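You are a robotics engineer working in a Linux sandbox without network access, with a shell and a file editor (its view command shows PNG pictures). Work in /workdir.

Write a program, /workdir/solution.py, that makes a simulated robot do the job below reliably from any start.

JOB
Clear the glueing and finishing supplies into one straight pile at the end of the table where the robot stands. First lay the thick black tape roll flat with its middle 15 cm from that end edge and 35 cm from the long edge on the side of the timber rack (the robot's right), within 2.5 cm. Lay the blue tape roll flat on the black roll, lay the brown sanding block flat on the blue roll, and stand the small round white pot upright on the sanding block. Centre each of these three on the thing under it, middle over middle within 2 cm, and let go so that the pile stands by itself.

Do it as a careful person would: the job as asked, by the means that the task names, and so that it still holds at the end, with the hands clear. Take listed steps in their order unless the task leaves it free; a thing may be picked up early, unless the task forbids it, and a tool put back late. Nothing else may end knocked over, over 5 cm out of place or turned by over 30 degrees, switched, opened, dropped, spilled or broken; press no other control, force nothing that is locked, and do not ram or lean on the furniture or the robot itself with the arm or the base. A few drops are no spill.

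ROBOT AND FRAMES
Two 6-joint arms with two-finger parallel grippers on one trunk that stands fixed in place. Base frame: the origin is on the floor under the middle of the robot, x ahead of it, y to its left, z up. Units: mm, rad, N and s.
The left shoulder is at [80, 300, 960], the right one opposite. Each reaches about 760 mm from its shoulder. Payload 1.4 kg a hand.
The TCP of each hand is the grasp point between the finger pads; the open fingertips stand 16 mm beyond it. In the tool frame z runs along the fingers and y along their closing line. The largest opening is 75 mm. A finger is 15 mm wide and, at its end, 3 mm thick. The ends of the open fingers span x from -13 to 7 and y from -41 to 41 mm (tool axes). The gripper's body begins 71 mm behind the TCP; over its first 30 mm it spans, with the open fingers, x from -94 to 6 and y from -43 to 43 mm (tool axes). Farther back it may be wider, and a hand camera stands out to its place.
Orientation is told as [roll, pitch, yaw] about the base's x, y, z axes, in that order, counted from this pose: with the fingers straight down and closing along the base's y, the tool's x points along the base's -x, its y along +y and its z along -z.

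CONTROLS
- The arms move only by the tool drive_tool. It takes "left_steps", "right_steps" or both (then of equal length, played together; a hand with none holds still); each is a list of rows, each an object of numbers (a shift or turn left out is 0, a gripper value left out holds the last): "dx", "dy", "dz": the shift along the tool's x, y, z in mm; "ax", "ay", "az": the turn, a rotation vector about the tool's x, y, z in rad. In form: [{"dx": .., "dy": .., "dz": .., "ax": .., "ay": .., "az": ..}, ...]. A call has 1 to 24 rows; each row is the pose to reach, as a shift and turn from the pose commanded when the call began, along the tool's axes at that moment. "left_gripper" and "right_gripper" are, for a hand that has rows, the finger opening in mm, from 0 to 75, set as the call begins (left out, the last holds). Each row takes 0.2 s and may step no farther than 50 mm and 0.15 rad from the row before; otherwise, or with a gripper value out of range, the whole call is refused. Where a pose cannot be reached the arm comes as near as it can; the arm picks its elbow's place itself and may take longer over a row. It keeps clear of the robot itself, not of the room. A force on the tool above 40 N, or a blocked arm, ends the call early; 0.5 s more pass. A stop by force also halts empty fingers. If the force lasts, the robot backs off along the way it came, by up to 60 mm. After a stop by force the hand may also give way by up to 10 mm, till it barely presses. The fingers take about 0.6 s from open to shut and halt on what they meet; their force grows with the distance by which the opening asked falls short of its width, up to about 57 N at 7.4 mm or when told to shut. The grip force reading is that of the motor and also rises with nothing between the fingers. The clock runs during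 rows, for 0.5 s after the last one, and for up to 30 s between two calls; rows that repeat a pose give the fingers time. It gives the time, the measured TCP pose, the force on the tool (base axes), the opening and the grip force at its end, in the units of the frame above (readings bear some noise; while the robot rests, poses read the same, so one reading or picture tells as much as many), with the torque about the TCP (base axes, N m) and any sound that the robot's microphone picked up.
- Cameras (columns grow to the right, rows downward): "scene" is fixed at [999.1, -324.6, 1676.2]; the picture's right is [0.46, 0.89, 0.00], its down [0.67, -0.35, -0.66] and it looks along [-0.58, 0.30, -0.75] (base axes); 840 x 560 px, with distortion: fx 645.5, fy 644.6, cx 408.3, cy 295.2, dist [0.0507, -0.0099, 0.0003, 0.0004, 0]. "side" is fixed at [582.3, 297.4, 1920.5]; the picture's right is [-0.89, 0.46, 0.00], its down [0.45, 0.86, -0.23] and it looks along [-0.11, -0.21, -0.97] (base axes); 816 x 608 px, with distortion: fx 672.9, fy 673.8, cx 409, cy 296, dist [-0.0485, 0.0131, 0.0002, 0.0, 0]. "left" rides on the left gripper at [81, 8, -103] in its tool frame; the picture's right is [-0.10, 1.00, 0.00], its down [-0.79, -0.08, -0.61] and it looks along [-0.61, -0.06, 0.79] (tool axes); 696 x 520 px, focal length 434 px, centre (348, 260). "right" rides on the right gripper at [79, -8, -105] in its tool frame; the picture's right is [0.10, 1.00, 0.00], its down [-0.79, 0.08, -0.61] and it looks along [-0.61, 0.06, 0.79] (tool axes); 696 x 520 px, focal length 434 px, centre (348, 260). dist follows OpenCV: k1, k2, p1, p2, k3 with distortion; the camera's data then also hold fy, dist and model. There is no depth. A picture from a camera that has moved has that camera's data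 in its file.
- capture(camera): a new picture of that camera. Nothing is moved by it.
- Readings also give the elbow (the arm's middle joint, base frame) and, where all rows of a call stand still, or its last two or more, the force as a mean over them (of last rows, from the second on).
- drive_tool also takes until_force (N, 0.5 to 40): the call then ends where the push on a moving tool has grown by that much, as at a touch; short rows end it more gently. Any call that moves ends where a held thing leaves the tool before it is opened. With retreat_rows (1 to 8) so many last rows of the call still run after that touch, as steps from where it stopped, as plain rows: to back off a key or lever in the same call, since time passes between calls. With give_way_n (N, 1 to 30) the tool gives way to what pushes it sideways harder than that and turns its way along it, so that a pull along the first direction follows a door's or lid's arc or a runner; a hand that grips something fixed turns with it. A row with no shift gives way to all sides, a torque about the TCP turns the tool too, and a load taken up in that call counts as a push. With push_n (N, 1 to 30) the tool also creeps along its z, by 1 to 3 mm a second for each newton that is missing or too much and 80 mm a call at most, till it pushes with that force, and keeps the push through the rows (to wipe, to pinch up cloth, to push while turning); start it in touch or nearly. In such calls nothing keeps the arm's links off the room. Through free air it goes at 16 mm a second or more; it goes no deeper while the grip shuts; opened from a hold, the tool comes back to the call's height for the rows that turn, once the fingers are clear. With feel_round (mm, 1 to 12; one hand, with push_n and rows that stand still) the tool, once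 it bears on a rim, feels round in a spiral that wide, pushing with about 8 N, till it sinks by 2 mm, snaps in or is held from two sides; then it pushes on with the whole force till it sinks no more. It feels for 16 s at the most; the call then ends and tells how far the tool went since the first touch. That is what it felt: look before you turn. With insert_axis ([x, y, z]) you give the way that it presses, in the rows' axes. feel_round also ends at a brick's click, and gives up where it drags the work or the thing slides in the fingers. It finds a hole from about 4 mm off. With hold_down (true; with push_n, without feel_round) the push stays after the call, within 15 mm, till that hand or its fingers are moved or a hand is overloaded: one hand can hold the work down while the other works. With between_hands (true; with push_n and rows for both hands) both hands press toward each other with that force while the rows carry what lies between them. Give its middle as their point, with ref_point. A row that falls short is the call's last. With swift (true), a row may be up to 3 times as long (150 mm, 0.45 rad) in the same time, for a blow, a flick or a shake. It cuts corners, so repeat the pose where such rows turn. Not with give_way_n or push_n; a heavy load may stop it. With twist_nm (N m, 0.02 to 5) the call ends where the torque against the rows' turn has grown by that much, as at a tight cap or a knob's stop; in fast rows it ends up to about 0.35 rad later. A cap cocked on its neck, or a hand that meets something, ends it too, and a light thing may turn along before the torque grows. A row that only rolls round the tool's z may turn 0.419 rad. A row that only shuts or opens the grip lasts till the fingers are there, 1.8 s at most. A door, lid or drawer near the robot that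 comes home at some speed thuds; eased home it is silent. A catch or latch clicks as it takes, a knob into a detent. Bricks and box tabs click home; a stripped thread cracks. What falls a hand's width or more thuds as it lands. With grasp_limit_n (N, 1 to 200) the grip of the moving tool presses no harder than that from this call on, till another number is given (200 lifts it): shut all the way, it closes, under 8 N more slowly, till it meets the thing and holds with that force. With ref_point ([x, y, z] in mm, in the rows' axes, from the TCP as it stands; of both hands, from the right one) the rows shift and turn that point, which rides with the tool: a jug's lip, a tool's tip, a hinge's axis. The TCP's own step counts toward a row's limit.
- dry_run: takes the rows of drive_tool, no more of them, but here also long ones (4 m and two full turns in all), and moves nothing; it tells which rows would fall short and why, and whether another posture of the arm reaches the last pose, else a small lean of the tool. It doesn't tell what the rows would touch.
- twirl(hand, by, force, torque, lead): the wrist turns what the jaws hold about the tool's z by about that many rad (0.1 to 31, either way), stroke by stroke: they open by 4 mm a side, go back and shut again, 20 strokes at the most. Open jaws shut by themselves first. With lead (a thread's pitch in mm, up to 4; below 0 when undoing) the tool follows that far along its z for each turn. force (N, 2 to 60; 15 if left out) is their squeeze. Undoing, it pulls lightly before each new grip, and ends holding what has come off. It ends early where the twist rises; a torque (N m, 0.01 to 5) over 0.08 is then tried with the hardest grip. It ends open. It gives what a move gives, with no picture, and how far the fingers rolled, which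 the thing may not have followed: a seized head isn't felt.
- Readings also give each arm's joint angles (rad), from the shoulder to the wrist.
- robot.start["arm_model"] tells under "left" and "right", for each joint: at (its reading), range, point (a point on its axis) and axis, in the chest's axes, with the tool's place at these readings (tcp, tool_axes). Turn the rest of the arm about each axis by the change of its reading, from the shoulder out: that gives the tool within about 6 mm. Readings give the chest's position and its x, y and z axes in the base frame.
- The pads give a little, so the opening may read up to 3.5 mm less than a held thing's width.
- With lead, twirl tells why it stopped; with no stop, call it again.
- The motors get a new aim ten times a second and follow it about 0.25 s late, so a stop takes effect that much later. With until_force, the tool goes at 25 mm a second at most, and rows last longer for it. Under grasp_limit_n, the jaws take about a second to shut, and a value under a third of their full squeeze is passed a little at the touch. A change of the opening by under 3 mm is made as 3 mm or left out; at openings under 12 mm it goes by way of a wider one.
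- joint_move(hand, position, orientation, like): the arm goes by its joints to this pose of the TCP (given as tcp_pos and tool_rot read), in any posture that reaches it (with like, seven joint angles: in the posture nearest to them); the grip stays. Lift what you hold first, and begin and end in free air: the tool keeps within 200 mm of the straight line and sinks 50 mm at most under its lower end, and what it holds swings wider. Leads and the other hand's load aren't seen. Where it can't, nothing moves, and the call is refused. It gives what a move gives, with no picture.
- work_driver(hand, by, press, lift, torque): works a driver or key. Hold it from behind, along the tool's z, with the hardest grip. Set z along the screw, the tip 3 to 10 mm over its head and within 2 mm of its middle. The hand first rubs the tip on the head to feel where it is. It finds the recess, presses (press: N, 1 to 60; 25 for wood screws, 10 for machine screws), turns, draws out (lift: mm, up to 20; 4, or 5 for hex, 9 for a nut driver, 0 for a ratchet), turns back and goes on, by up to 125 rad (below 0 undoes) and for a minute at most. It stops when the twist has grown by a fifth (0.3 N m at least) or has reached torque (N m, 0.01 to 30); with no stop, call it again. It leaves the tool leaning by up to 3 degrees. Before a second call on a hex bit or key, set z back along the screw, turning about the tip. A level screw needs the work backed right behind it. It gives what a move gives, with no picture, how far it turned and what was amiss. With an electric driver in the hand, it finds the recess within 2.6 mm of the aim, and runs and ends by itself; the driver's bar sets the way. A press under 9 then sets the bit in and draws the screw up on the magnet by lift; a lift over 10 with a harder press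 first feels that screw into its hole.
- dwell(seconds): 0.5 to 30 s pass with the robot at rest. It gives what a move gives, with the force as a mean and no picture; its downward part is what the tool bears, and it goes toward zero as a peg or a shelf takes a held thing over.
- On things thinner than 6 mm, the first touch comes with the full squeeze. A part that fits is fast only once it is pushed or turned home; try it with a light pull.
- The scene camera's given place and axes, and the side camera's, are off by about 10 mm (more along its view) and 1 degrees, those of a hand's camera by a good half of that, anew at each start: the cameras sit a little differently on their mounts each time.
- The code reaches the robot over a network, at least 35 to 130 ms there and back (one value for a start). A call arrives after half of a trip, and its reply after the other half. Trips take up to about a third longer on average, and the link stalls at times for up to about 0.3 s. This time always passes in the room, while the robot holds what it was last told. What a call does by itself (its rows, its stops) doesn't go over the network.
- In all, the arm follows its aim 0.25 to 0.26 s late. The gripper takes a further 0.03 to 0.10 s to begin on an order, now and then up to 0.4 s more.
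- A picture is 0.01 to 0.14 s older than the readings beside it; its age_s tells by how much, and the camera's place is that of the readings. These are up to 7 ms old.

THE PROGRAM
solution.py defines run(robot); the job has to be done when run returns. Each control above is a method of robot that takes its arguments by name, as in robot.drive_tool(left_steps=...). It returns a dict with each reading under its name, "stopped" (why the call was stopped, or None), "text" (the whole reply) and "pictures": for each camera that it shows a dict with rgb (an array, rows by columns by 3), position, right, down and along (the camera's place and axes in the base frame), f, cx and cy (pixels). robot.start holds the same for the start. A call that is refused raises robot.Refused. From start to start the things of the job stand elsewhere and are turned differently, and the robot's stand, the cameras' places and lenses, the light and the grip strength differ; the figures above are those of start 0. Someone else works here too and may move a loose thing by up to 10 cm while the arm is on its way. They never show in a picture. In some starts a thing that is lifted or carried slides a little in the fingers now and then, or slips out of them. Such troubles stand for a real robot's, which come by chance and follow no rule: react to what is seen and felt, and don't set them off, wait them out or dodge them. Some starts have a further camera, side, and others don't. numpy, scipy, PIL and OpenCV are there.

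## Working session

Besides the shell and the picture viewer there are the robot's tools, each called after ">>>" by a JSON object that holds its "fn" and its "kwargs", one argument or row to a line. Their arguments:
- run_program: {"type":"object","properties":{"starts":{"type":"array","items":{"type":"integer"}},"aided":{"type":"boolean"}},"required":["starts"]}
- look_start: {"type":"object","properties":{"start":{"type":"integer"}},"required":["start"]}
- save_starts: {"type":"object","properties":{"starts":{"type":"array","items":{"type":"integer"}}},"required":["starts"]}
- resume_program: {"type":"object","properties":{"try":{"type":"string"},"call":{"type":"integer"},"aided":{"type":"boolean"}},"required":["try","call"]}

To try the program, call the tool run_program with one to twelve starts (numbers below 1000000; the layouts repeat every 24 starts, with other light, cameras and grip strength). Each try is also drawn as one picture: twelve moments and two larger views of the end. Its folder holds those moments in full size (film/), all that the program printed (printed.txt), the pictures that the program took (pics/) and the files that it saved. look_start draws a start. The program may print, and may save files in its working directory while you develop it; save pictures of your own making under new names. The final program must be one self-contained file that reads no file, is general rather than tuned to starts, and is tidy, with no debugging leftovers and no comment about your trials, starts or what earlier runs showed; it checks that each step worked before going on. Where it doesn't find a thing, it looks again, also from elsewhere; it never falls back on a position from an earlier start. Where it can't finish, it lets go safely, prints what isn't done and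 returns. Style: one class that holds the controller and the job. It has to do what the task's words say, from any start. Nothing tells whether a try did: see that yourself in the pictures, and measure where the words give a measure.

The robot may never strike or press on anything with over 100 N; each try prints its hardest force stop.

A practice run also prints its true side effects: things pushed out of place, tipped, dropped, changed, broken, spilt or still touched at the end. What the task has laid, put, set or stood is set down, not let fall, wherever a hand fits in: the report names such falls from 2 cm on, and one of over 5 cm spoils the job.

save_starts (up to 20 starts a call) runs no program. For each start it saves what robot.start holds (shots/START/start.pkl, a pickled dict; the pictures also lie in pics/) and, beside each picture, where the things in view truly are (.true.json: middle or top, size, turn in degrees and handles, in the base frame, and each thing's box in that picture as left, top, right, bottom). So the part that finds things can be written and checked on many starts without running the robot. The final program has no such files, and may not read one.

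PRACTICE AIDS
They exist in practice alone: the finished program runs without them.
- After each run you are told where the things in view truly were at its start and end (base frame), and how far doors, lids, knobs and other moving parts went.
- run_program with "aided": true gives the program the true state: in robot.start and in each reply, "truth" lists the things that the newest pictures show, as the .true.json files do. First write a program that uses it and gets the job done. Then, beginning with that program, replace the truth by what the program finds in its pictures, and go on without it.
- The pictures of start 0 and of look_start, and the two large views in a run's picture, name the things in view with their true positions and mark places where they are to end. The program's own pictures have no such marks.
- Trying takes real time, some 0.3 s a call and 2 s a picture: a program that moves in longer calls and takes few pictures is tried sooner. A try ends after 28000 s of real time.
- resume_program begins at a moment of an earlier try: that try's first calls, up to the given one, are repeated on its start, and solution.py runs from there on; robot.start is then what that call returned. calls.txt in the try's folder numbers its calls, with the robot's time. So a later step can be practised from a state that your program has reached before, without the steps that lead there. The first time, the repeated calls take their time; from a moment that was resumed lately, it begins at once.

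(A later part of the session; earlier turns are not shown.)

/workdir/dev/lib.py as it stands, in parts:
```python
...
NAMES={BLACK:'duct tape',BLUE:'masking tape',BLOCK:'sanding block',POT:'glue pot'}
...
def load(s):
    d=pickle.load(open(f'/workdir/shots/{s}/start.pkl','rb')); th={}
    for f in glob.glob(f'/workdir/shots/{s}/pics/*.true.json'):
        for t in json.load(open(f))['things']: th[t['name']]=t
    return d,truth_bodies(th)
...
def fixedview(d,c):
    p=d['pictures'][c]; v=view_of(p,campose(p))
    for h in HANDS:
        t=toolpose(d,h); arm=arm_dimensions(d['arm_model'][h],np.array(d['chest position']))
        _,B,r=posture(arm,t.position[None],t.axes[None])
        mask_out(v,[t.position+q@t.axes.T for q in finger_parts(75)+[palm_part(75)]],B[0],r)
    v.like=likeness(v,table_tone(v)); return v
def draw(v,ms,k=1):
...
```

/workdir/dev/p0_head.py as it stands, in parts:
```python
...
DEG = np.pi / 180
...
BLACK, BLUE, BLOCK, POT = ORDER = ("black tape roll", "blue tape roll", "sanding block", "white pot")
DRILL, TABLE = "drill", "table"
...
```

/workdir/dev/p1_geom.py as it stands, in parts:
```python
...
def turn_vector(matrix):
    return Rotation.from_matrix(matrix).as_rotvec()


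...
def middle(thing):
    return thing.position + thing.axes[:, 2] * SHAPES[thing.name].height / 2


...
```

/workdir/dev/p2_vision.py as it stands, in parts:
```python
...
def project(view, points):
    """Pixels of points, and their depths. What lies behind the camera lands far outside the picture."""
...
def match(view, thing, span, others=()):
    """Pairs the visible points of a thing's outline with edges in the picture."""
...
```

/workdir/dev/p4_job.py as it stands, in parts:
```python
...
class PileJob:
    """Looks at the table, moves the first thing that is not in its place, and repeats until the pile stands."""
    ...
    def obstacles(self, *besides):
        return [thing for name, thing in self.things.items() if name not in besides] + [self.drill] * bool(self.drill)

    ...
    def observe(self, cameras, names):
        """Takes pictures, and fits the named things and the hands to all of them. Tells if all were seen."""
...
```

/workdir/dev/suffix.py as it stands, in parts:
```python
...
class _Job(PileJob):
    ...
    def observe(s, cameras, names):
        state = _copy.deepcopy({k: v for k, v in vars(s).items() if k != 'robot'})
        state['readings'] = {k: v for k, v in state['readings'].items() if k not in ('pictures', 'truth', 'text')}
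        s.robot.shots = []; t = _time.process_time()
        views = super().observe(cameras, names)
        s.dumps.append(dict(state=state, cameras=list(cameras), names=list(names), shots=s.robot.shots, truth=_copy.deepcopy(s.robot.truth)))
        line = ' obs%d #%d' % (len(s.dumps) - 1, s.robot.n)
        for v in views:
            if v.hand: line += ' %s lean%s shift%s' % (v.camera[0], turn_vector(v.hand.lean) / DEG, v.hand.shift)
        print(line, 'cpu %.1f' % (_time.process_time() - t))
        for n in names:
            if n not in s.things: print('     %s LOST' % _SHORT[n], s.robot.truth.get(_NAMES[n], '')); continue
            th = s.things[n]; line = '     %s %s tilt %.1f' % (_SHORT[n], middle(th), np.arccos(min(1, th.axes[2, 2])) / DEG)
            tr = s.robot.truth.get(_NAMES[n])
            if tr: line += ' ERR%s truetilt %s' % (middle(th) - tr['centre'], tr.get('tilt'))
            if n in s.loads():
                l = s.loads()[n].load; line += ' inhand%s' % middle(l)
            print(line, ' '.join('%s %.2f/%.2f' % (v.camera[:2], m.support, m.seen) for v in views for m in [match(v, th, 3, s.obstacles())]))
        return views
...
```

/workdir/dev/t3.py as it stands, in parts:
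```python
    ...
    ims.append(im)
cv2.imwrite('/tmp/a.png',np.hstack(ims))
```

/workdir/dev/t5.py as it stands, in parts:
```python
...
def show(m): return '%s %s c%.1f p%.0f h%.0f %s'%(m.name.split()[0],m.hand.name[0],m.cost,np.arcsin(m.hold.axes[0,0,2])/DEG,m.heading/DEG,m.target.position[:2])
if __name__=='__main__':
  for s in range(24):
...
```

View /workdir/runs/004_start0/film.png

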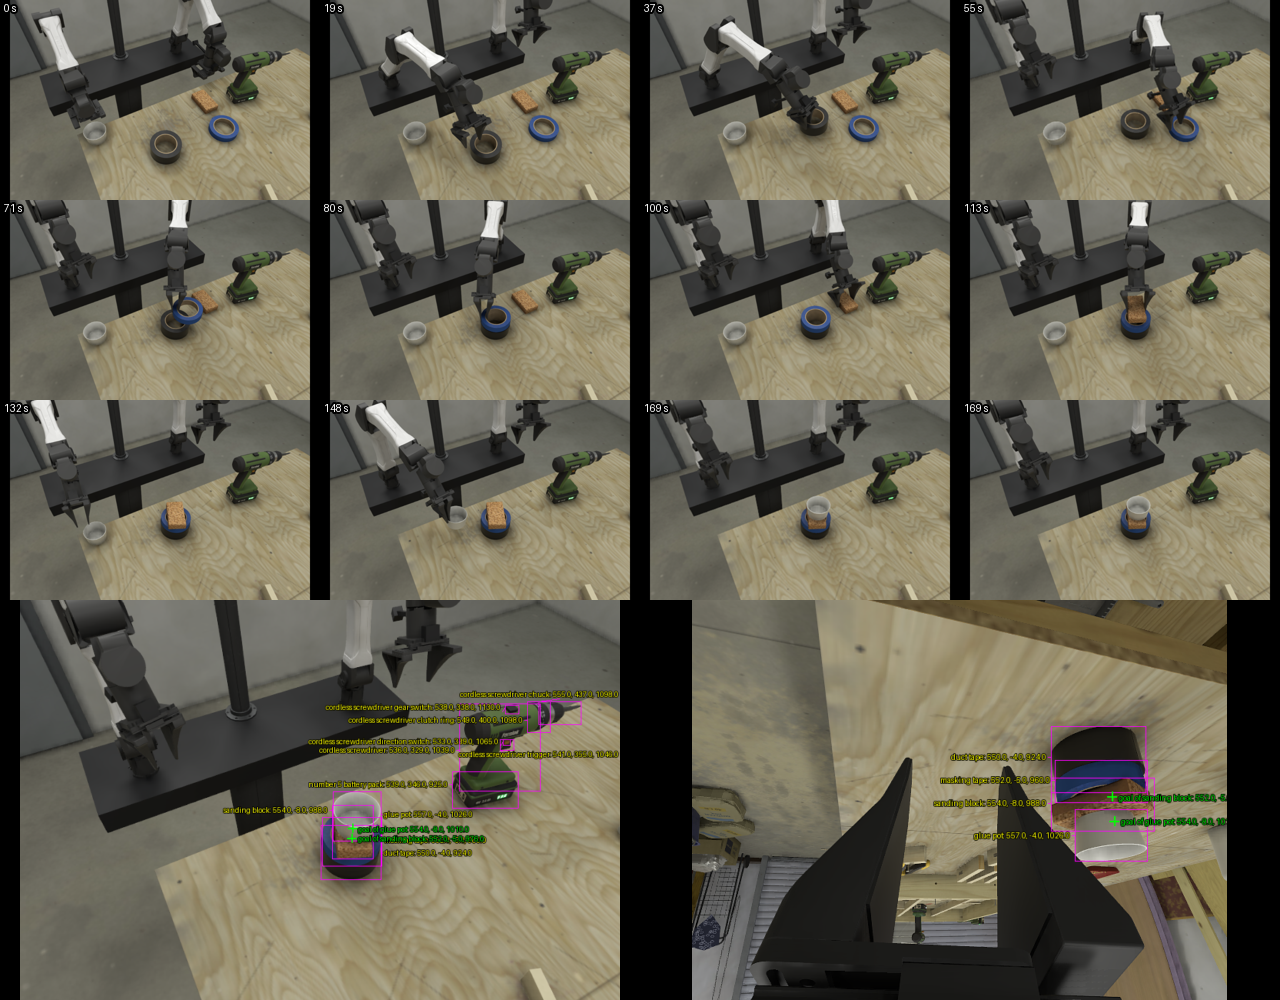

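```bash
cd /workdir; cut -c1-200 runs/004_start0/printed.txt | head -150
```

```text
  #1 right n=12 d=208 {'right_gripper': 75.0} -> [ 325.8 -274.  1085.4] F[-0.5 -0.4 -1. ] gap 75.0 0N t=3  
  #2 left n=12 d=207 {'left_gripper': 75.0} -> [ 327.   274.6 1084.4] F[ 1.2  0.8 -1. ] gap 75.0 0N t=6  
 obs0 #6 r lean[0.5 0.5 1.9] shift[ 2.4 -1.9 -1.8] l lean[0.8 1.7 2.9] shift[-1.9  0.9  0.7] cpu 6.5
     black [626.5 -87.7 924. ] tilt 0.0 ERR[ 3.5  0.3 -0. ] truetilt 0 sc 0.92/1.00 si 0.96/1.00 ri 0.95/0.66 le 0.96/0.41
     blue [652.4 159.5 912.5] tilt 0.0 ERR[3.4 0.5 0.5] truetilt 0 sc 1.00/1.00 si 1.00/1.00 ri 1.00/0.53 le 0.97/0.99
     block [502.  175.8 915. ] tilt 0.0 ERR[ 3.  -0.2 -0. ] truetilt 0 sc 1.00/1.00 si 0.97/1.00 ri 1.00/0.47 le 0.99/0.89
     pot [ 450.4 -295.1  922.5] tilt 0.0 ERR[ 3.4 -0.1 -0.5] truetilt 0 sc 1.00/1.00 si 1.00/1.00 ri 0.97/1.00 le 0.00/0.00
 table (array([ 403.2, -359.2,  900. ]), np.float64(0.1)) [ 400. -360.  900.] drill (array([543. , 347.4, 900. ]), 83) [539.0, 346.0, 925.0] {'white pot': array([ 449.7, -295.1,  922.5]), 'sanding blo
MOVE for black : black right -> [552.4  -8.9 900. ] cost 0.2 hold [[  0.  -46.   36.9]] pitch 42 heading 8 cpu 0.1
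  #7 right n=15 d=327 {'right_gripper': 56.0} -> [ 607.9 -130.  1002.1] F[6.4 2.4 4.3] gap 55.9 0N t=18  
  #8 right n=2 d=17 {'right_gripper': 56.0} -> [ 603.6 -134.2  981.8] F[1.6 0.6 0.4] gap 55.9 0N t=19  
 obs1 #11 r lean[-0.6  1.2  1.7] shift[ 2.9 -1.7 -4.2] cpu 0.5
     black [626.  -87.6 924. ] tilt 0.0 ERR[ 3.   0.4 -0. ] truetilt 0 ri 0.79/0.75 sc 0.87/0.87 si 0.93/0.78
  #12 right n=3 d=10 {'right_gripper': 56.0} -> [ 608.9 -133.8  972.8] F[0.  0.3 2. ] gap 55.9 0N t=21  
 obs2 #15 r lean[-0.7  1.1  1.8] shift[ 2.4 -0.6 -4. ] cpu 0.4
     black [626.  -87.6 924. ] tilt 0.0 ERR[ 3.   0.4 -0. ] truetilt 0 ri 0.84/0.74 sc 0.95/0.78 si 0.94/0.74
  #16 right n=7 d=38 {'until_force': 18, 'right_gripper': 56.0} -> [ 629.4 -131.6  946.5] F[-7.3 -2.  -0.7] gap 55.9 0N t=23  
 obs3 #19 r lean[-0.9  0.9  2. ] shift[ 1.3 -0.5 -4. ] cpu 0.4
     black [626.  -87.5 924. ] tilt 0.0 ERR[ 3.   0.5 -0. ] truetilt 0 ri 1.00/0.53 sc 0.92/0.54 si 0.92/0.64
  #20 right n=6 d=0 {'right_gripper': 0.0} -> [ 631.8 -131.3  948. ] F[0.4 0.1 2.1] gap 18.7 57N t=26  
  #21 right n=5 d=23 {} -> [ 623.1 -133.6  948.9] F[8.6 3.5 0.8] gap 18.7 57N t=28  
 obs4 #24 r lean[-2.1  2.6  2. ] shift[ 1.5 -1.  -4.4] cpu 0.8
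     black [621.  -88.3 923.8] tilt 2.1 ERR[ 3.   0.7 -1.2] truetilt 1 inhand[10.2 46.9 17.1] ri 0.95/0.49 sc 0.97/0.55 si 0.91/0.70
PICK True
  #25 right n=15 d=104 {} -> [549.9 -63.6 957.6] F[ 9.2  4.9 -0.3] gap 18.7 57N t=33  
 obs5 #28 r lean[-2.6  2.7  2. ] shift[ 3.4 -3.9 -6.4] cpu 0.4
     black [535.3 -23.7 931.1] tilt 3.7 ERR[ 2.3  0.3 -0.9] truetilt 1 inhand[11.1 47.8 15.5] ri 0.73/0.46 sc 0.98/0.54 si 0.89/0.69
  #29 right n=4 d=17 {} -> [555.5 -55.9 965.4] F[ 4.2  1.6 -2.2] gap 18.7 57N t=34  
 obs6 #32 r lean[-2.9  2.7  2.2] shift[ 2.4 -3.6 -5.8] cpu 0.6
     black [541.1 -15.8 939.7] tilt 0.9 ERR[ 2.1  0.2 -1.3] truetilt 2 inhand[10.4 47.  16.4] ri 0.95/0.47 sc 1.00/0.53 si 0.88/0.70
  #33 right n=3 d=13 {} -> [560.1 -50.3 969.9] F[-6.6 -2.8 -4.6] gap 18.7 57N t=36  
 obs7 #36 r lean[-3.2  2.9  2.5] shift[ 2.6 -4.  -4.9] cpu 0.5
     black [546.4 -10.  944.9] tilt 1.0 ERR[ 2.4 -0.  -1.1] truetilt 3 inhand[10.3 47.3 16.8] ri 0.92/0.49 sc 0.98/0.55 si 0.86/0.70
  #37 right n=8 d=25 {'until_force': 12} -> [567.7 -45.7 950.9] F[-3.6 -1.7 -0.8] gap 18.7 57N t=39  
 obs8 #40 r lean[-3.2  2.8  2.5] shift[ 2.2 -2.7 -5.2] cpu 0.5
     black [554.   -4.7 926.4] tilt 0.6 ERR[ 2.   0.3 -0.6] truetilt 3 inhand[10.3 46.6 16.4] ri 1.00/0.50 sc 0.98/0.53 si 0.88/0.71
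PUT True
  #41 right n=6 d=0 {'right_gripper': 56.0} -> [573.5 -42.7 955.8] F[ 0.7 -0.5  0.1] gap 55.8 0N t=42  
  #42 right n=6 d=40 {} -> [560.7 -48.4 990.8] F[6.6 3.5 0.4] gap 55.8 0N t=44  
  #43 right n=15 d=338 {} -> [ 323.3 -269.3 1095. ] F[ 0.1  1.5 -2.2] gap 55.8 0N t=48  
  #44 left n=2 d=6 {} -> [ 330.9  269.5 1093.6] F[ 3.9 -0.7  5.2] gap 75.0 0N t=48  
 obs9 #48 r lean[0.5 0.5 2.2] shift[ 2.3 -0.9 -2.1] l lean[0.9 1.7 2.8] shift[-1.9 -0.3 -0.8] cpu 1.5
     black [552.6  -4.1 924. ] tilt 0.0 ERR[ 2.6 -0.1  0. ] truetilt 0 sc 0.97/1.00 si 0.91/1.00 ri 0.94/0.89 le 0.92/0.52
     blue [651.6 159.4 912.5] tilt 0.0 ERR[2.6 0.4 0.5] truetilt 0 sc 1.00/1.00 si 1.00/1.00 ri 1.00/0.83 le 1.00/1.00
     block [501.1 176.  915. ] tilt 0.0 ERR[ 2.1 -0.  -0. ] truetilt 0 sc 1.00/1.00 si 0.96/1.00 ri 1.00/0.49 le 0.96/1.00
     pot [ 449.6 -295.   922.5] tilt 0.0 ERR[ 2.6 -0.  -0.5] truetilt 0 sc 1.00/1.00 si 1.00/1.00 ri 0.97/1.00 le 0.00/0.00
MOVE for blue : blue left -> [552.6  -4.1 948. ] cost 0.3 hold [[  0.  -46.   21.4]] pitch 46 heading 8 cpu 0.2
  #49 left n=17 d=371 {'left_gripper': 52.0} -> [639.9 107.4 969.8] F[-12.9   5.6  -3.4] gap 52.0 0N t=55  
  #50 left n=2 d=9 {'left_gripper': 52.0} -> [636.7 110.7 957.9] F[ 8.9 -3.   2.7] gap 52.0 0N t=56  
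 obs10 #53 l lean[0.1 1.6 2.1] shift[ 2.2  1.9 -6.2] cpu 0.4
     blue [651.8 159.6 912.5] tilt 0.0 ERR[2.8 0.6 0.5] truetilt 0 le 0.83/0.72 sc 0.99/0.75 si 1.00/0.74
  #54 left n=2 d=7 {'left_gripper': 52.0} -> [642.8 109.6 956.2] F[-13.5   6.5  -3.1] gap 52.0 0N t=58  
 obs11 #57 l lean[0.5 1.3 1.7] shift[ 3.7  2.2 -6.3] cpu 0.4
     blue [651.9 159.7 912.5] tilt 0.0 ERR[2.9 0.7 0.5] truetilt 0 le 0.91/0.64 sc 1.00/0.65 si 0.99/0.70
  #58 left n=6 d=31 {'until_force': 18, 'left_gripper': 52.0} -> [651.5 112.6 925.8] F[-8.3  3.  -0.8] gap 52.0 0N t=60  
 obs12 #61 l lean[0.3 1.  2.2] shift[ 1.7 -0.9 -6. ] cpu 0.3
     blue [651.9 159.8 912.5] tilt 0.0 ERR[2.9 0.8 0.5] truetilt 0 le 0.98/0.71 sc 1.00/0.53 si 1.00/0.63
  #62 left n=6 d=0 {'left_gripper': 0.0} -> [651.9 112.9 926.1] F[-7.4  2.4 -0.5] gap 18.5 57N t=63  
  #63 left n=5 d=23 {} -> [644.6 112.3 928.1] F[10.2 -3.7  0.6] gap 18.5 57N t=64  
 obs13 #66 l lean[-1.4  2.9  2. ] shift[ 2.5  2.3 -5.6] cpu 0.4
     blue [642.6 160.  914.2] tilt 3.1 ERR[2.6 1.  0.2] truetilt 1 inhand[ 3.5 45.7  7.3] le 0.98/0.64 sc 0.95/0.53 si 0.95/0.66
PICK True
  #67 left n=24 d=179 {} -> [ 534.    -2.1 1008.1] F[ 2.8 -1.  -1.1] gap 18.5 56N t=71  
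 obs14 #70 l lean[-0.2  4.6  2.2] shift[ 2.8  3.8 -6.2] cpu 0.4
     blue [561.6  40.1 994. ] tilt 3.8 ERR[ 2.6  0.1 -0. ] truetilt 3 inhand[ 3.4 45.6  7.4] le 0.98/0.65 sc 0.99/0.73 si 0.96/0.64
  #71 left n=7 d=44 {} -> [511.6 -39.6 995.4] F[ 4.4 -2.6  0.7] gap 18.5 57N t=74  
 obs15 #74 l lean[-0.   4.3  2.3] shift[ 2.7  4.2 -7.1] cpu 0.4
     blue [541.9   1.3 981.2] tilt 0.6 ERR[2.9 0.3 0.2] truetilt 3 inhand[ 3.2 45.7  7.8] le 0.98/0.65 sc 0.99/0.76 si 0.96/0.66
  #75 left n=2 d=2 {} -> [511.7 -39.6 996.7] F[-3.3  1.5 -4. ] gap 18.5 57N t=75  
 obs16 #78 l lean[0.4 3.8 2.7] shift[ 3.6  3.1 -7.6] cpu 0.6
     blue [541.7   0.8 982.4] tilt 0.8 ERR[ 2.7 -0.2  0.4] truetilt 3 inhand[ 3.5 45.4  7.2] le 0.98/0.65 sc 1.00/0.75 si 0.96/0.66
     black [552.5  -3.9 924. ] tilt 0.0 ERR[ 2.5  0.1 -0. ] truetilt 0 le 0.58/0.21 sc 0.92/0.56 si 0.86/0.38
  #79 left n=4 d=16 {} -> [517.2 -42.  989.5] F[-3.4  2.3 -1.3] gap 18.5 58N t=77  
 obs17 #82 l lean[0.1 4.3 2.8] shift[ 1.8  1.5 -6.7] cpu 0.5
     blue [545.8  -3.3 975.2] tilt 0.4 ERR[ 2.8  0.7 -0.8] truetilt 3 inhand[ 3.2 45.7  7.8] le 0.98/0.65 sc 1.00/0.73 si 0.99/0.65
     black [552.3  -3.7 924. ] tilt 0.0 ERR[ 2.3  0.3 -0. ] truetilt 0 le 0.67/0.16 sc 0.91/0.47 si 0.88/0.37
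  #83 left n=6 d=19 {'until_force': 12} -> [526.4 -43.6 978. ] F[-1.4  0.   0.7] gap 18.5 57N t=80  
 obs18 #86 l lean[0.2 4.4 2.7] shift[ 2.   1.7 -7.1] cpu 0.8
     blue [555.1  -4.7 962.9] tilt 0.8 ERR[ 3.1  0.3 -1.1] truetilt 3 inhand[ 3.4 45.7  7.6] le 0.98/0.65 sc 1.00/0.75 si 0.96/0.65
     black [552.6  -3.7 924. ] tilt 0.0 ERR[ 2.6  0.3 -0. ] truetilt 0 le 0.44/0.08 sc 0.98/0.38 si 0.86/0.31
PUT True
  #87 left n=6 d=0 {'left_gripper': 52.0} -> [528.3 -44.6 979.7] F[-2.   1.8  0.2] gap 51.7 0N t=83  
  #88 left n=7 d=44 {} -> [ 514.6  -35.7 1009.3] F[ 6.  -4.2  1.3] gap 51.7 0N t=84  
  #89 right n=2 d=6 {} -> [ 324.7 -271.6 1094.3] F[-1.7 -1.9 -3.8] gap 55.8 0N t=86  
  #90 left n=17 d=369 {} -> [ 324.8  271.4 1098.6] F[ 0.  -1.8 -2.7] gap 51.7 0N t=90  
 obs19 #94 r lean[0.6 0.8 1.9] shift[ 2.3 -2.  -0.9] l lean[0.8 1.5 2.9] shift[-3.  -1.1 -0.9] cpu 0.9
     black [552.8  -3.9 924. ] tilt 0.0 ERR[ 2.8  0.1 -0. ] truetilt 0 sc 0.98/0.41 si 0.86/0.37 ri 1.00/0.38 le 1.00/0.39
     blue [555.   -5.1 960.5] tilt 0.0 ERR[ 3.  -0.1  0.5] truetilt 0 sc 0.97/1.00 si 1.00/1.00 ri 0.98/0.70 le 0.96/0.69
     block [501.1 176.  915. ] tilt 0.0 ERR[ 2.1  0.  -0. ] truetilt 0 sc 1.00/1.00 si 0.96/1.00 ri 1.00/0.39 le 1.00/0.93
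     pot [ 449.6 -295.   922.5] tilt 0.0 ERR[ 2.6 -0.  -0.5] truetilt 0 sc 1.00/1.00 si 1.00/1.00 ri 0.96/1.00 le 0.00/0.00
MOVE for block : block left -> [555.   -5.1 973. ] cost 0.2 hold [[ 0.   0.  22.7]] pitch 44 heading 0 cpu 0.1
  #95 left n=11 d=225 {'left_gripper': 75.0} -> [474.9 178.8 971.4] F[-6.2  2.1 -1.4] gap 74.6 0N t=94  
 obs20 #98 l lean[0.3 1.2 2.4] shift[-0.1  1.9 -3.5] cpu 0.4
     block [500.6 175.8 915. ] tilt 0.0 ERR[ 1.6 -0.2 -0. ] truetilt 0 le 0.94/0.60 sc 1.00/0.91 si 1.00/0.57
  #99 left n=4 d=19 {'left_gripper': 75.0} -> [485.7 173.8 958.4] F[-3.4  2.5 -0.3] gap 74.6 0N t=96  
 obs21 #102 l lean[0.1 1.3 2.3] shift[ 1.5  2.3 -4.1] cpu 0.4
     block [500.6 175.8 915. ] tilt 0.0 ERR[ 1.6 -0.2 -0. ] truetilt 0 le 0.92/0.60 sc 1.00/0.86 si 1.00/0.47
  #103 left n=6 d=34 {'until_force': 18, 'left_gripper': 75.0} -> [502.2 170.4 931. ] F[-0.4 -0.3  1.9] gap 74.6 0N t=98  
 obs22 #106 l lean[0.  0.5 2.2] shift[-0.  -0.2 -4.3] cpu 0.4
     block [500.6 175.7 915. ] tilt 0.0 ERR[ 1.6 -0.3 -0. ] truetilt 0 le 0.73/0.93 sc 0.97/0.46 si 1.00/0.35
  #107 left n=2 d=7 {'until_force': 18, 'left_gripper': 75.0} -> [499.6 175.1 923.6] F[-3.7  1.3  0. ] gap 74.6 0N t=100  
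 obs23 #110 l lean[0.  0.6 2.1] shift[-0.6 -0.5 -4.4] cpu 0.4
     block [500.5 175.9 915. ] tilt 0.0 ERR[ 1.5 -0.1 -0. ] truetilt 0 le 0.78/0.91 sc 0.95/0.46 si 1.00/0.36
  #111 left n=6 d=0 {'left_gripper': 0.0} -> [499.7 175.6 923.7] F[-3.   0.1  0. ] gap 61.0 57N t=103  
  #112 left n=5 d=23 {} -> [488.5 176.9 930. ] F[ 1.2  0.4 -3. ] gap 61.0 57N t=104  
 obs24 #115 l lean[-1.4 -0.1  2.7] shift[ 1.1  2.1 -5.3] cpu 0.4
     block [489.6 179.2 920.9] tilt 1.9 ERR[ 1.6  0.2 -0.1] truetilt 2 inhand[2.6 0.2 2.9] le 0.80/0.89 sc 1.00/0.40 si 0.97/0.36
PICK True
  #116 left n=24 d=175 {} -> [ 533.5   33.6 1025.7] F[-8.1  4.7 -6. ] gap 61.0 57N t=110  
 obs25 #119 l lean[-0.3 -0.   2.7] shift[ 2.2  3.3 -7. ] cpu 0.4
     block [ 535.9   37.1 1014.9] tilt 1.3 ERR[ 1.9  0.1 -1.1] truetilt 2 inhand[2.6 0.1 2.7] le 0.85/0.89 sc 1.00/0.55 si 1.00/0.33
  #120 left n=6 d=39 {} -> [ 543.1   -6.3 1021.2] F[-1.2  2.6 -2.7] gap 61.0 57N t=113  
 obs26 #123 l lean[-1.4  0.7  3.7] shift[ 2.3  2.3 -8.4] cpu 0.5
     block [ 545.5   -3.9 1009. ] tilt 1.5 ERR[ 1.5 -0.9 -1. ] truetilt 1 inhand[2.6 0.2 2.8] le 0.86/0.89 sc 0.86/0.55 si 1.00/0.33
  #124 left n=2 d=3 {} -> [ 542.8   -3.9 1018.7] F[ 3.3 -2.   2. ] gap 61.0 57N t=114  
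 obs27 #127 l lean[-0.1  0.3  3.2] shift[ 1.9  3.4 -8.4] cpu 0.8
     block [ 545.3   -0.8 1006.3] tilt 0.9 ERR[ 2.3  0.2 -1.7] truetilt 2 inhand[ 2.3 -0.1  3.3] le 0.75/0.89 sc 0.95/0.54 si 1.00/0.30
     black [552.5  -3.7 924. ] tilt 0.0 ERR[ 2.5  0.3 -0. ] truetilt 0 le 0.75/0.03 sc 0.98/0.40 si 1.00/0.23
     blue [555.7  -5.2 960.5] tilt 0.0 ERR[ 3.7 -0.2  0.5] truetilt 0 le 0.61/0.20 sc 1.00/0.65 si 0.78/0.39
  #128 left n=4 d=14 {} -> [ 547.7   -6.7 1010.1] F[-3.5  1.3 -0.1] gap 61.0 57N t=117  
 obs28 #131 l lean[0.  0.1 2.7] shift[ 0.9  2.7 -7.3] cpu 1.0
     block [549.5  -4.4 998.6] tilt 1.0 ERR[ 2.5  0.6 -1.4] truetilt 1 inhand[ 2.2 -0.   3.7] le 0.75/0.89 sc 0.93/0.55 si 0.96/0.30
     black [552.5  -3.7 924. ] tilt 0.0 ERR[ 2.5  0.3 -0. ] truetilt 0 le 0.50/0.05 sc 0.96/0.40 si 1.00/0.23
     blue [555.7  -5.1 960.5] tilt 0.0 ERR[ 3.7 -0.1  0.5] truetilt 0 le 0.82/0.19 sc 1.00/0.59 si 0.97/0.29
  #132 left n=5 d=15 {'until_force': 12} -> [555.1  -8.6 999.6] F[ 2.4 -2.3  2.4] gap 61.0 57N t=120  
 obs29 #135 l lean[0.1 0.1 2.2] shift[ 0.2  1.1 -7.3] cpu 0.7
     block [556.4  -7.9 988.1] tilt 0.9 ERR[ 2.4  0.1 -0.9] truetilt 1 inhand[ 2.1 -0.   3.7] le 0.73/0.89 sc 0.93/0.54 si 0.96/0.31
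     black [552.4  -3.7 924. ] tilt 0.0 ERR[ 2.4  0.3 -0. ] truetilt 0 le 0.50/0.07 sc 1.00/0.40 si 1.00/0.23
     blue [555.5  -5.1 960.5] tilt 0.0 ERR[ 3.5 -0.1  0.5] truetilt 0 le 0.93/0.23 sc 1.00/0.49 si 1.00/0.22
PUT True
  #136 left n=6 d=0 {'left_gripper': 75.0} -> [555.2  -8.4 999.2] F[-4.7  2.2 -2. ] gap 75.0 0N t=122  
  #137 left n=8 d=56 {} -> [ 534.3    1.9 1034.7] F[ 6.6 -3.1  2. ] gap 75.0 0N t=124  
  #138 left n=16 d=344 {} -> [ 328.6  269.4 1101.7] F[ 1.9 -1.   1.5] gap 75.0 0N t=129  
 obs30 #142 r lean[0.7 0.6 2.2] shift[ 1.8 -2.9 -2. ] l lean[0.2 1.5 2.4] shift[-2.   3.2 -3.5] cpu 1.1
     black [552.7  -3.5 924. ] tilt 0.0 ERR[2.7 0.5 0. ] truetilt 0 sc 1.00/0.41 si 0.85/0.35 ri 1.00/0.38 le 1.00/0.29
     blue [555.   -4.8 960.5] tilt 0.0 ERR[3.  0.2 0.5] truetilt 0 sc 0.97/0.66 si 0.84/0.55 ri 0.98/0.36 le 0.87/0.26
     block [556.8  -8.  988. ] tilt 0.0 ERR[ 2.8 -0.  -0. ] truetilt 0 sc 0.91/1.00 si 0.93/1.00 ri 0.80/0.55 le 1.00/0.31
     pot [ 449.6 -295.1  922.5] tilt 0.0 ERR[ 2.6 -0.1 -0.5] truetilt 0 sc 1.00/1.00 si 1.00/1.00 ri 0.97/1.00 le 0.00/0.00
MOVE for pot : pot right -> [ 556.8   -8.  1003. ] cost 0.3 hold [[  0.  -38.   39.1]] pitch 49 heading -8 cpu 0.1
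  #143 right n=8 d=158 {'right_gripper': 38.0} -> [ 421.1 -325.8  987.7] F[-1.8  0.4  1.2] gap 37.7 0N t=132  
 obs31 #146 r lean[-0.5  1.6  2.4] shift[ 2.8  0.9 -3.9] cpu 0.6
     pot [ 449.8 -295.   922.5] tilt 0.0 ERR[ 2.8 -0.  -0.5] truetilt 0 ri 0.89/1.00 sc 1.00/0.92 si 1.00/0.84
  #147 right n=4 d=18 {'right_gripper': 38.0} -> [ 426.5 -332.8  970.2] F[0.7 0.7 3. ] gap 37.7 0N t=134  
 obs32 #150 r lean[-0.4  1.6  2.4] shift[ 1.9  0.2 -4. ] cpu 0.3
     pot [ 449.8 -295.   922.5] tilt 0.0 ERR[ 2.8  0.  -0.5] truetilt 0 ri 0.40/0.96 sc 1.00/0.89 si 1.00/0.77
  #151 right n=6 d=32 {'until_force': 18, 'right_gripper': 38.0} -> [ 441.4 -332.7  942.9] F[-1.  -0.3  2.8] gap 37.7 0N t=137  
 obs33 #154 r lean[-0.9  1.4  2.2] shift[ 3.1  1.2 -4.3] cpu 0.5
     pot [ 449.9 -294.8  922.5] tilt 0.0 ERR[ 2.9  0.2 -0.5] truetilt 0 ri 0.34/0.91 sc 1.00/0.80 si 1.00/0.67
  #155 right n=6 d=0 {'right_gripper': 0.0} -> [ 444.  -331.7  944.6] F[-1.7  0.1  2.4] gap 4.8 57N t=140  
  #156 right n=5 d=23 {} -> [ 429.3 -330.6  951.2] F[ 3.4 -1.1 -2. ] gap 4.8 57N t=141  
```

```bash
cd /workdir; cat > dev/rp.py <<'E'
from lib import *
import copy
np.set_printoptions(precision=1,suppress=True,linewidth=200)
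SHORT={BLACK:'black',BLUE:'blue',BLOCK:'block',POT:'pot'}
class Fake:
    def __init__(s,run,shots): s.run=run; s.shots={}; [s.shots.setdefault(c,(n,p)) for n,c,p in shots]
    def capture(s,camera):
        n,p=s.shots[camera]; f=glob.glob(f'{s.run}/pics/{n+OFFSET:03d}_{camera}.png')[0]
        return {'pictures':{camera:dict(p,rgb=cv2.imread(f)[:,:,::-1])}}
OFFSET=0
def rundir(r): return glob.glob(f'/workdir/runs/{int(r):03d}_*')[0]
def dumps(r): return pickle.load(open(rundir(r)+'/dump.pkl','rb'))['dumps']
def job_at(r,D,noside=False):
    j=PileJob.__new__(PileJob); vars(j).update(copy.deepcopy(D['state'])); j.robot=Fake(rundir(r),D['shots'])
    if noside: j.fixed.pop('side',None)
    return j,[c for c in D['cameras'] if not(noside and c=='side')]
def report(j,views,D):
    out=' '.join('%s lean%s shift%s'%(v.camera[0],turn_vector(v.hand.lean)/DEG,v.hand.shift) for v in views if v.hand)
    for n in D['names']:
        if n not in j.things: out+='\n    %s LOST'%SHORT[n]; continue
        th=j.things[n]; tr=D['truth'].get(NAMES[n])
        out+='\n    %s %s tilt %s'%(SHORT[n],middle(th),th.axes[:2,2]/DEG)
        if tr: out+=' ERR%s true tilt %s'%(middle(th)-tr['centre'],tr['tilt'])
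        out+=' '+' '.join('%s %.2f/%.2f'%(v.camera[:2],m.support,m.seen) for v in views for m in [match(v,th,3,j.obstacles())])
    return out
def picture(j,views,names,size=(620,464)):
    ims=[]
    for v in views:
        ms=[match(v,j.things[n],4,j.obstacles()) for n in names if n in j.things]
        if j.table: ms.append(match(v,j.table,4,j.obstacles()))
        if v.hand: im=cv2.resize(draw(v,ms,1),size,interpolation=cv2.INTER_AREA)[::-1,::-1]
        elif len(views)>3 or not ms or ms[0].thing.name==TABLE: im=cv2.resize(draw(v,ms,1),size,interpolation=cv2.INTER_AREA)
        else:
            p=project(v,middle(ms[0].thing))[0]*3; im=cv2.getRectSubPix(draw(v,ms,3),size,tuple(p.astype(float)))
        ims.append(im)
    return ims
if __name__=='__main__':
    r=sys.argv[1]; DD=dumps(r); rows=[]; noside='-n' in sys.argv
    for k in [a for a in sys.argv[2:] if a!='-n']:
        D=DD[int(k)]; j,cams=job_at(r,D,noside); views=j.observe(cams,D['names'])
        print('obs',k,report(j,views,D)); rows+=picture(j,views,D['names'])
    cols=3 if len(rows)%3==0 else 2
    while len(rows)%cols: rows.append(0*rows[0])
    cv2.imwrite('/tmp/a.png',np.vstack([np.hstack(rows[i:i+cols]) for i in range(0,len(rows),cols)]))
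E
ls runs/004_start0/pics | head -20; cd dev; python3 rp.py 4 7 16 33
```

```text
000_left.json
000_left.png
000_right.json
000_right.png
000_scene.json
000_scene.png
000_side.json
000_side.png
004_scene.json
004_scene.png
005_side.json
005_side.png
006_right.json
006_right.png
007_left.json
007_left.png
011_right.json
011_right.png
012_scene.json
012_scene.pngTraceback (most recent call last):
  File "/workdir/dev/rp.py", line 40, in <module>
    D=DD[int(k)]; j,cams=job_at(r,D,noside); views=j.observe(cams,D['names'])
                                                   ~~~~~~~~~^^^^^^^^^^^^^^^^^
  File "/workdir/dev/p4_job.py", line 138, in observe
    views = [self.capture(camera) for camera in cameras]
             ~~~~~~~~~~~~^^^^^^^^
  File "/workdir/dev/p4_job.py", line 85, in capture
    picture = self.robot.capture(camera=camera)["pictures"][camera]
              ~~~~~~~~~~~~~~~~~~^^^^^^^^^^^^^^^
  File "/workdir/dev/rp.py", line 8, in capture
    n,p=s.shots[camera]; f=glob.glob(f'{s.run}/pics/{n+OFFSET:03d}_{camera}.png')[0]
                           ~~~~~~~~~~~~~~~~~~~~~~~~~~~~~~~~~~~~~~~~~~~~~~~~~~~~~~^^^
IndexError: list index out of range
```

View /tmp/a.png

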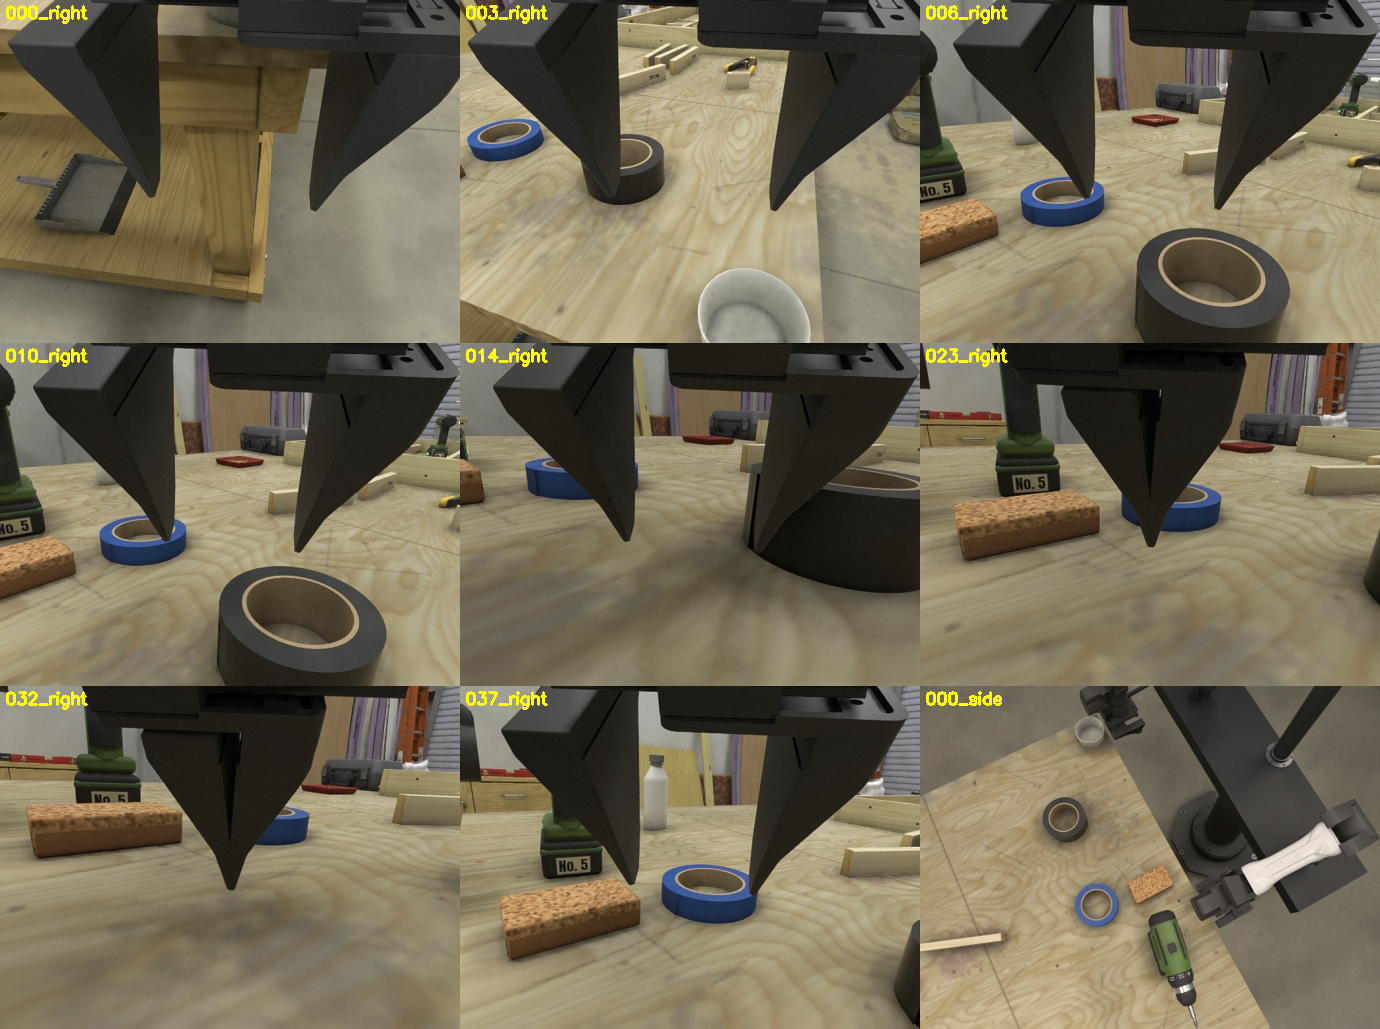

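```bash
cd /workdir/dev; head -8 ../runs/004_start0/calls.txt | cut -c1-100; tail -3 ../runs/004_start0/calls.txt | cut -c1-100; ls ../runs/004_start0/pics | tail -4;  sed -i 's/^OFFSET=0/OFFSET=1/' rp.py; python3 rp.py 4 7 16 33
```

```text
1 3.1 s drive_tool
2 6.1 s drive_tool
3 6.2 s capture
4 6.4 s capture
5 6.6 s capture
6 6.8 s capture
7 17.7 s drive_tool
8 18.7 s drive_tool
184 169.1 s capture
185 169.2 s capture
186 169.3 s capture
194_right.json
194_right.png
195_left.json
195_left.pngTraceback (most recent call last):
  File "/workdir/dev/rp.py", line 40, in <module>
    D=DD[int(k)]; j,cams=job_at(r,D,noside); views=j.observe(cams,D['names'])
                                                   ~~~~~~~~~^^^^^^^^^^^^^^^^^
  File "/workdir/dev/p4_job.py", line 138, in observe
    views = [self.capture(camera) for camera in cameras]
             ~~~~~~~~~~~~^^^^^^^^
  File "/workdir/dev/p4_job.py", line 85, in capture
    picture = self.robot.capture(camera=camera)["pictures"][camera]
              ~~~~~~~~~~~~~~~~~~^^^^^^^^^^^^^^^
  File "/workdir/dev/rp.py", line 8, in capture
    n,p=s.shots[camera]; f=glob.glob(f'{s.run}/pics/{n+OFFSET:03d}_{camera}.png')[0]
                           ~~~~~~~~~~~~~~~~~~~~~~~~~~~~~~~~~~~~~~~~~~~~~~~~~~~~~~^^^
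IndexError: list index out of range
```

View /tmp/a.png

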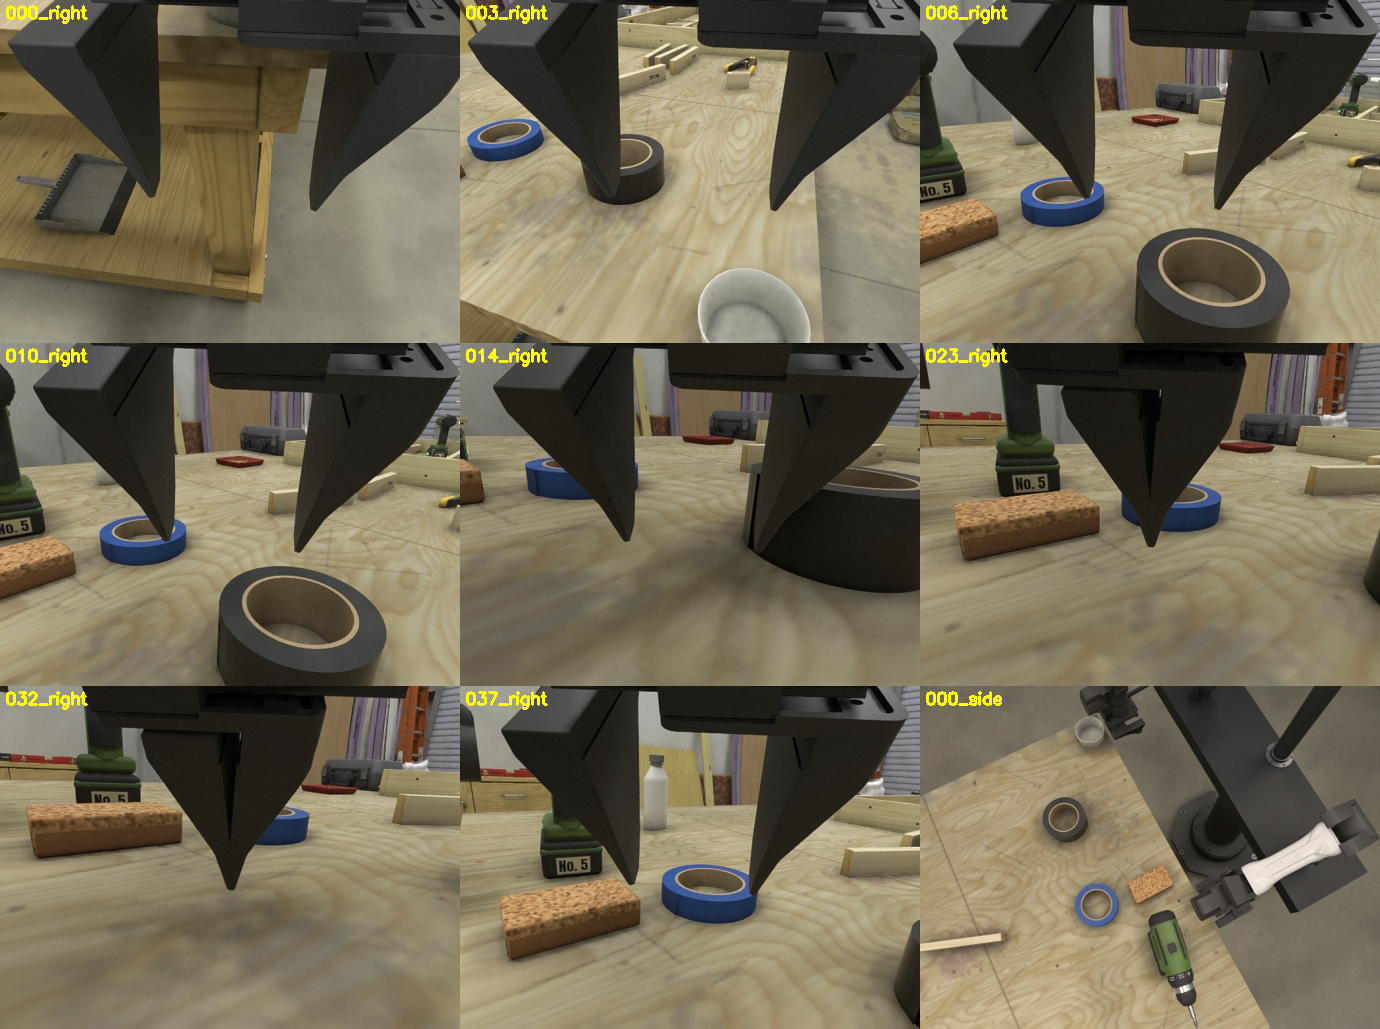

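```bash
cd /workdir/dev; python3 - <<'E'
s=open('rp.py').read()
s=s.replace("f=glob.glob(f'{s.run}/pics/{n+OFFSET:03d}_{camera}.png')[0]","f=files(s.run)[n]; assert camera in f[-12:]")
s=s.replace("OFFSET=1","""import functools
@functools.lru_cache(None)
def files(run):
    calls=[int(l.split()[0]) for l in open(run+'/calls.txt') if 'capture' in l]
    fs=sorted((f for f in glob.glob(run+'/pics/*.png') if int(os.path.basename(f).split('_')[0])>0),key=lambda f:int(os.path.basename(f).split('_')[0]))
    return dict(zip(calls,fs))""")
open('rp.py','w').write(s)
E
rm /tmp/a.png; python3 rp.py 4 7 16 33
```

```text
obs 7 r lean[-3.2  2.9  2.5] shift[ 2.6 -4.  -4.9]
    black [546.4 -10.  944.9] tilt [-1.  -0.2] ERR[ 2.4 -0.  -1.1] true tilt 3 ri 0.92/0.49 sc 0.98/0.55 si 0.86/0.70
obs 16 l lean[0.4 3.8 2.7] shift[ 3.6  3.1 -7.6]
    blue [541.7   0.8 982.4] tilt [-0.7 -0.4] ERR[ 2.7 -0.2  0.4] true tilt 3 le 0.98/0.65 sc 1.00/0.75 si 0.96/0.66
    black [552.5  -3.9 924. ] tilt [ 0. -0.] ERR[ 2.5  0.1 -0. ] true tilt 0 le 0.58/0.21 sc 0.92/0.56 si 0.86/0.38
obs 33 r lean[-0.9  1.4  2.2] shift[ 3.1  1.2 -4.3]
    pot [ 449.9 -294.8  922.5] tilt [-0. -0.] ERR[ 2.9  0.2 -0.5] true tilt 0 ri 0.34/0.91 sc 1.00/0.80 si 1.00/0.67
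```

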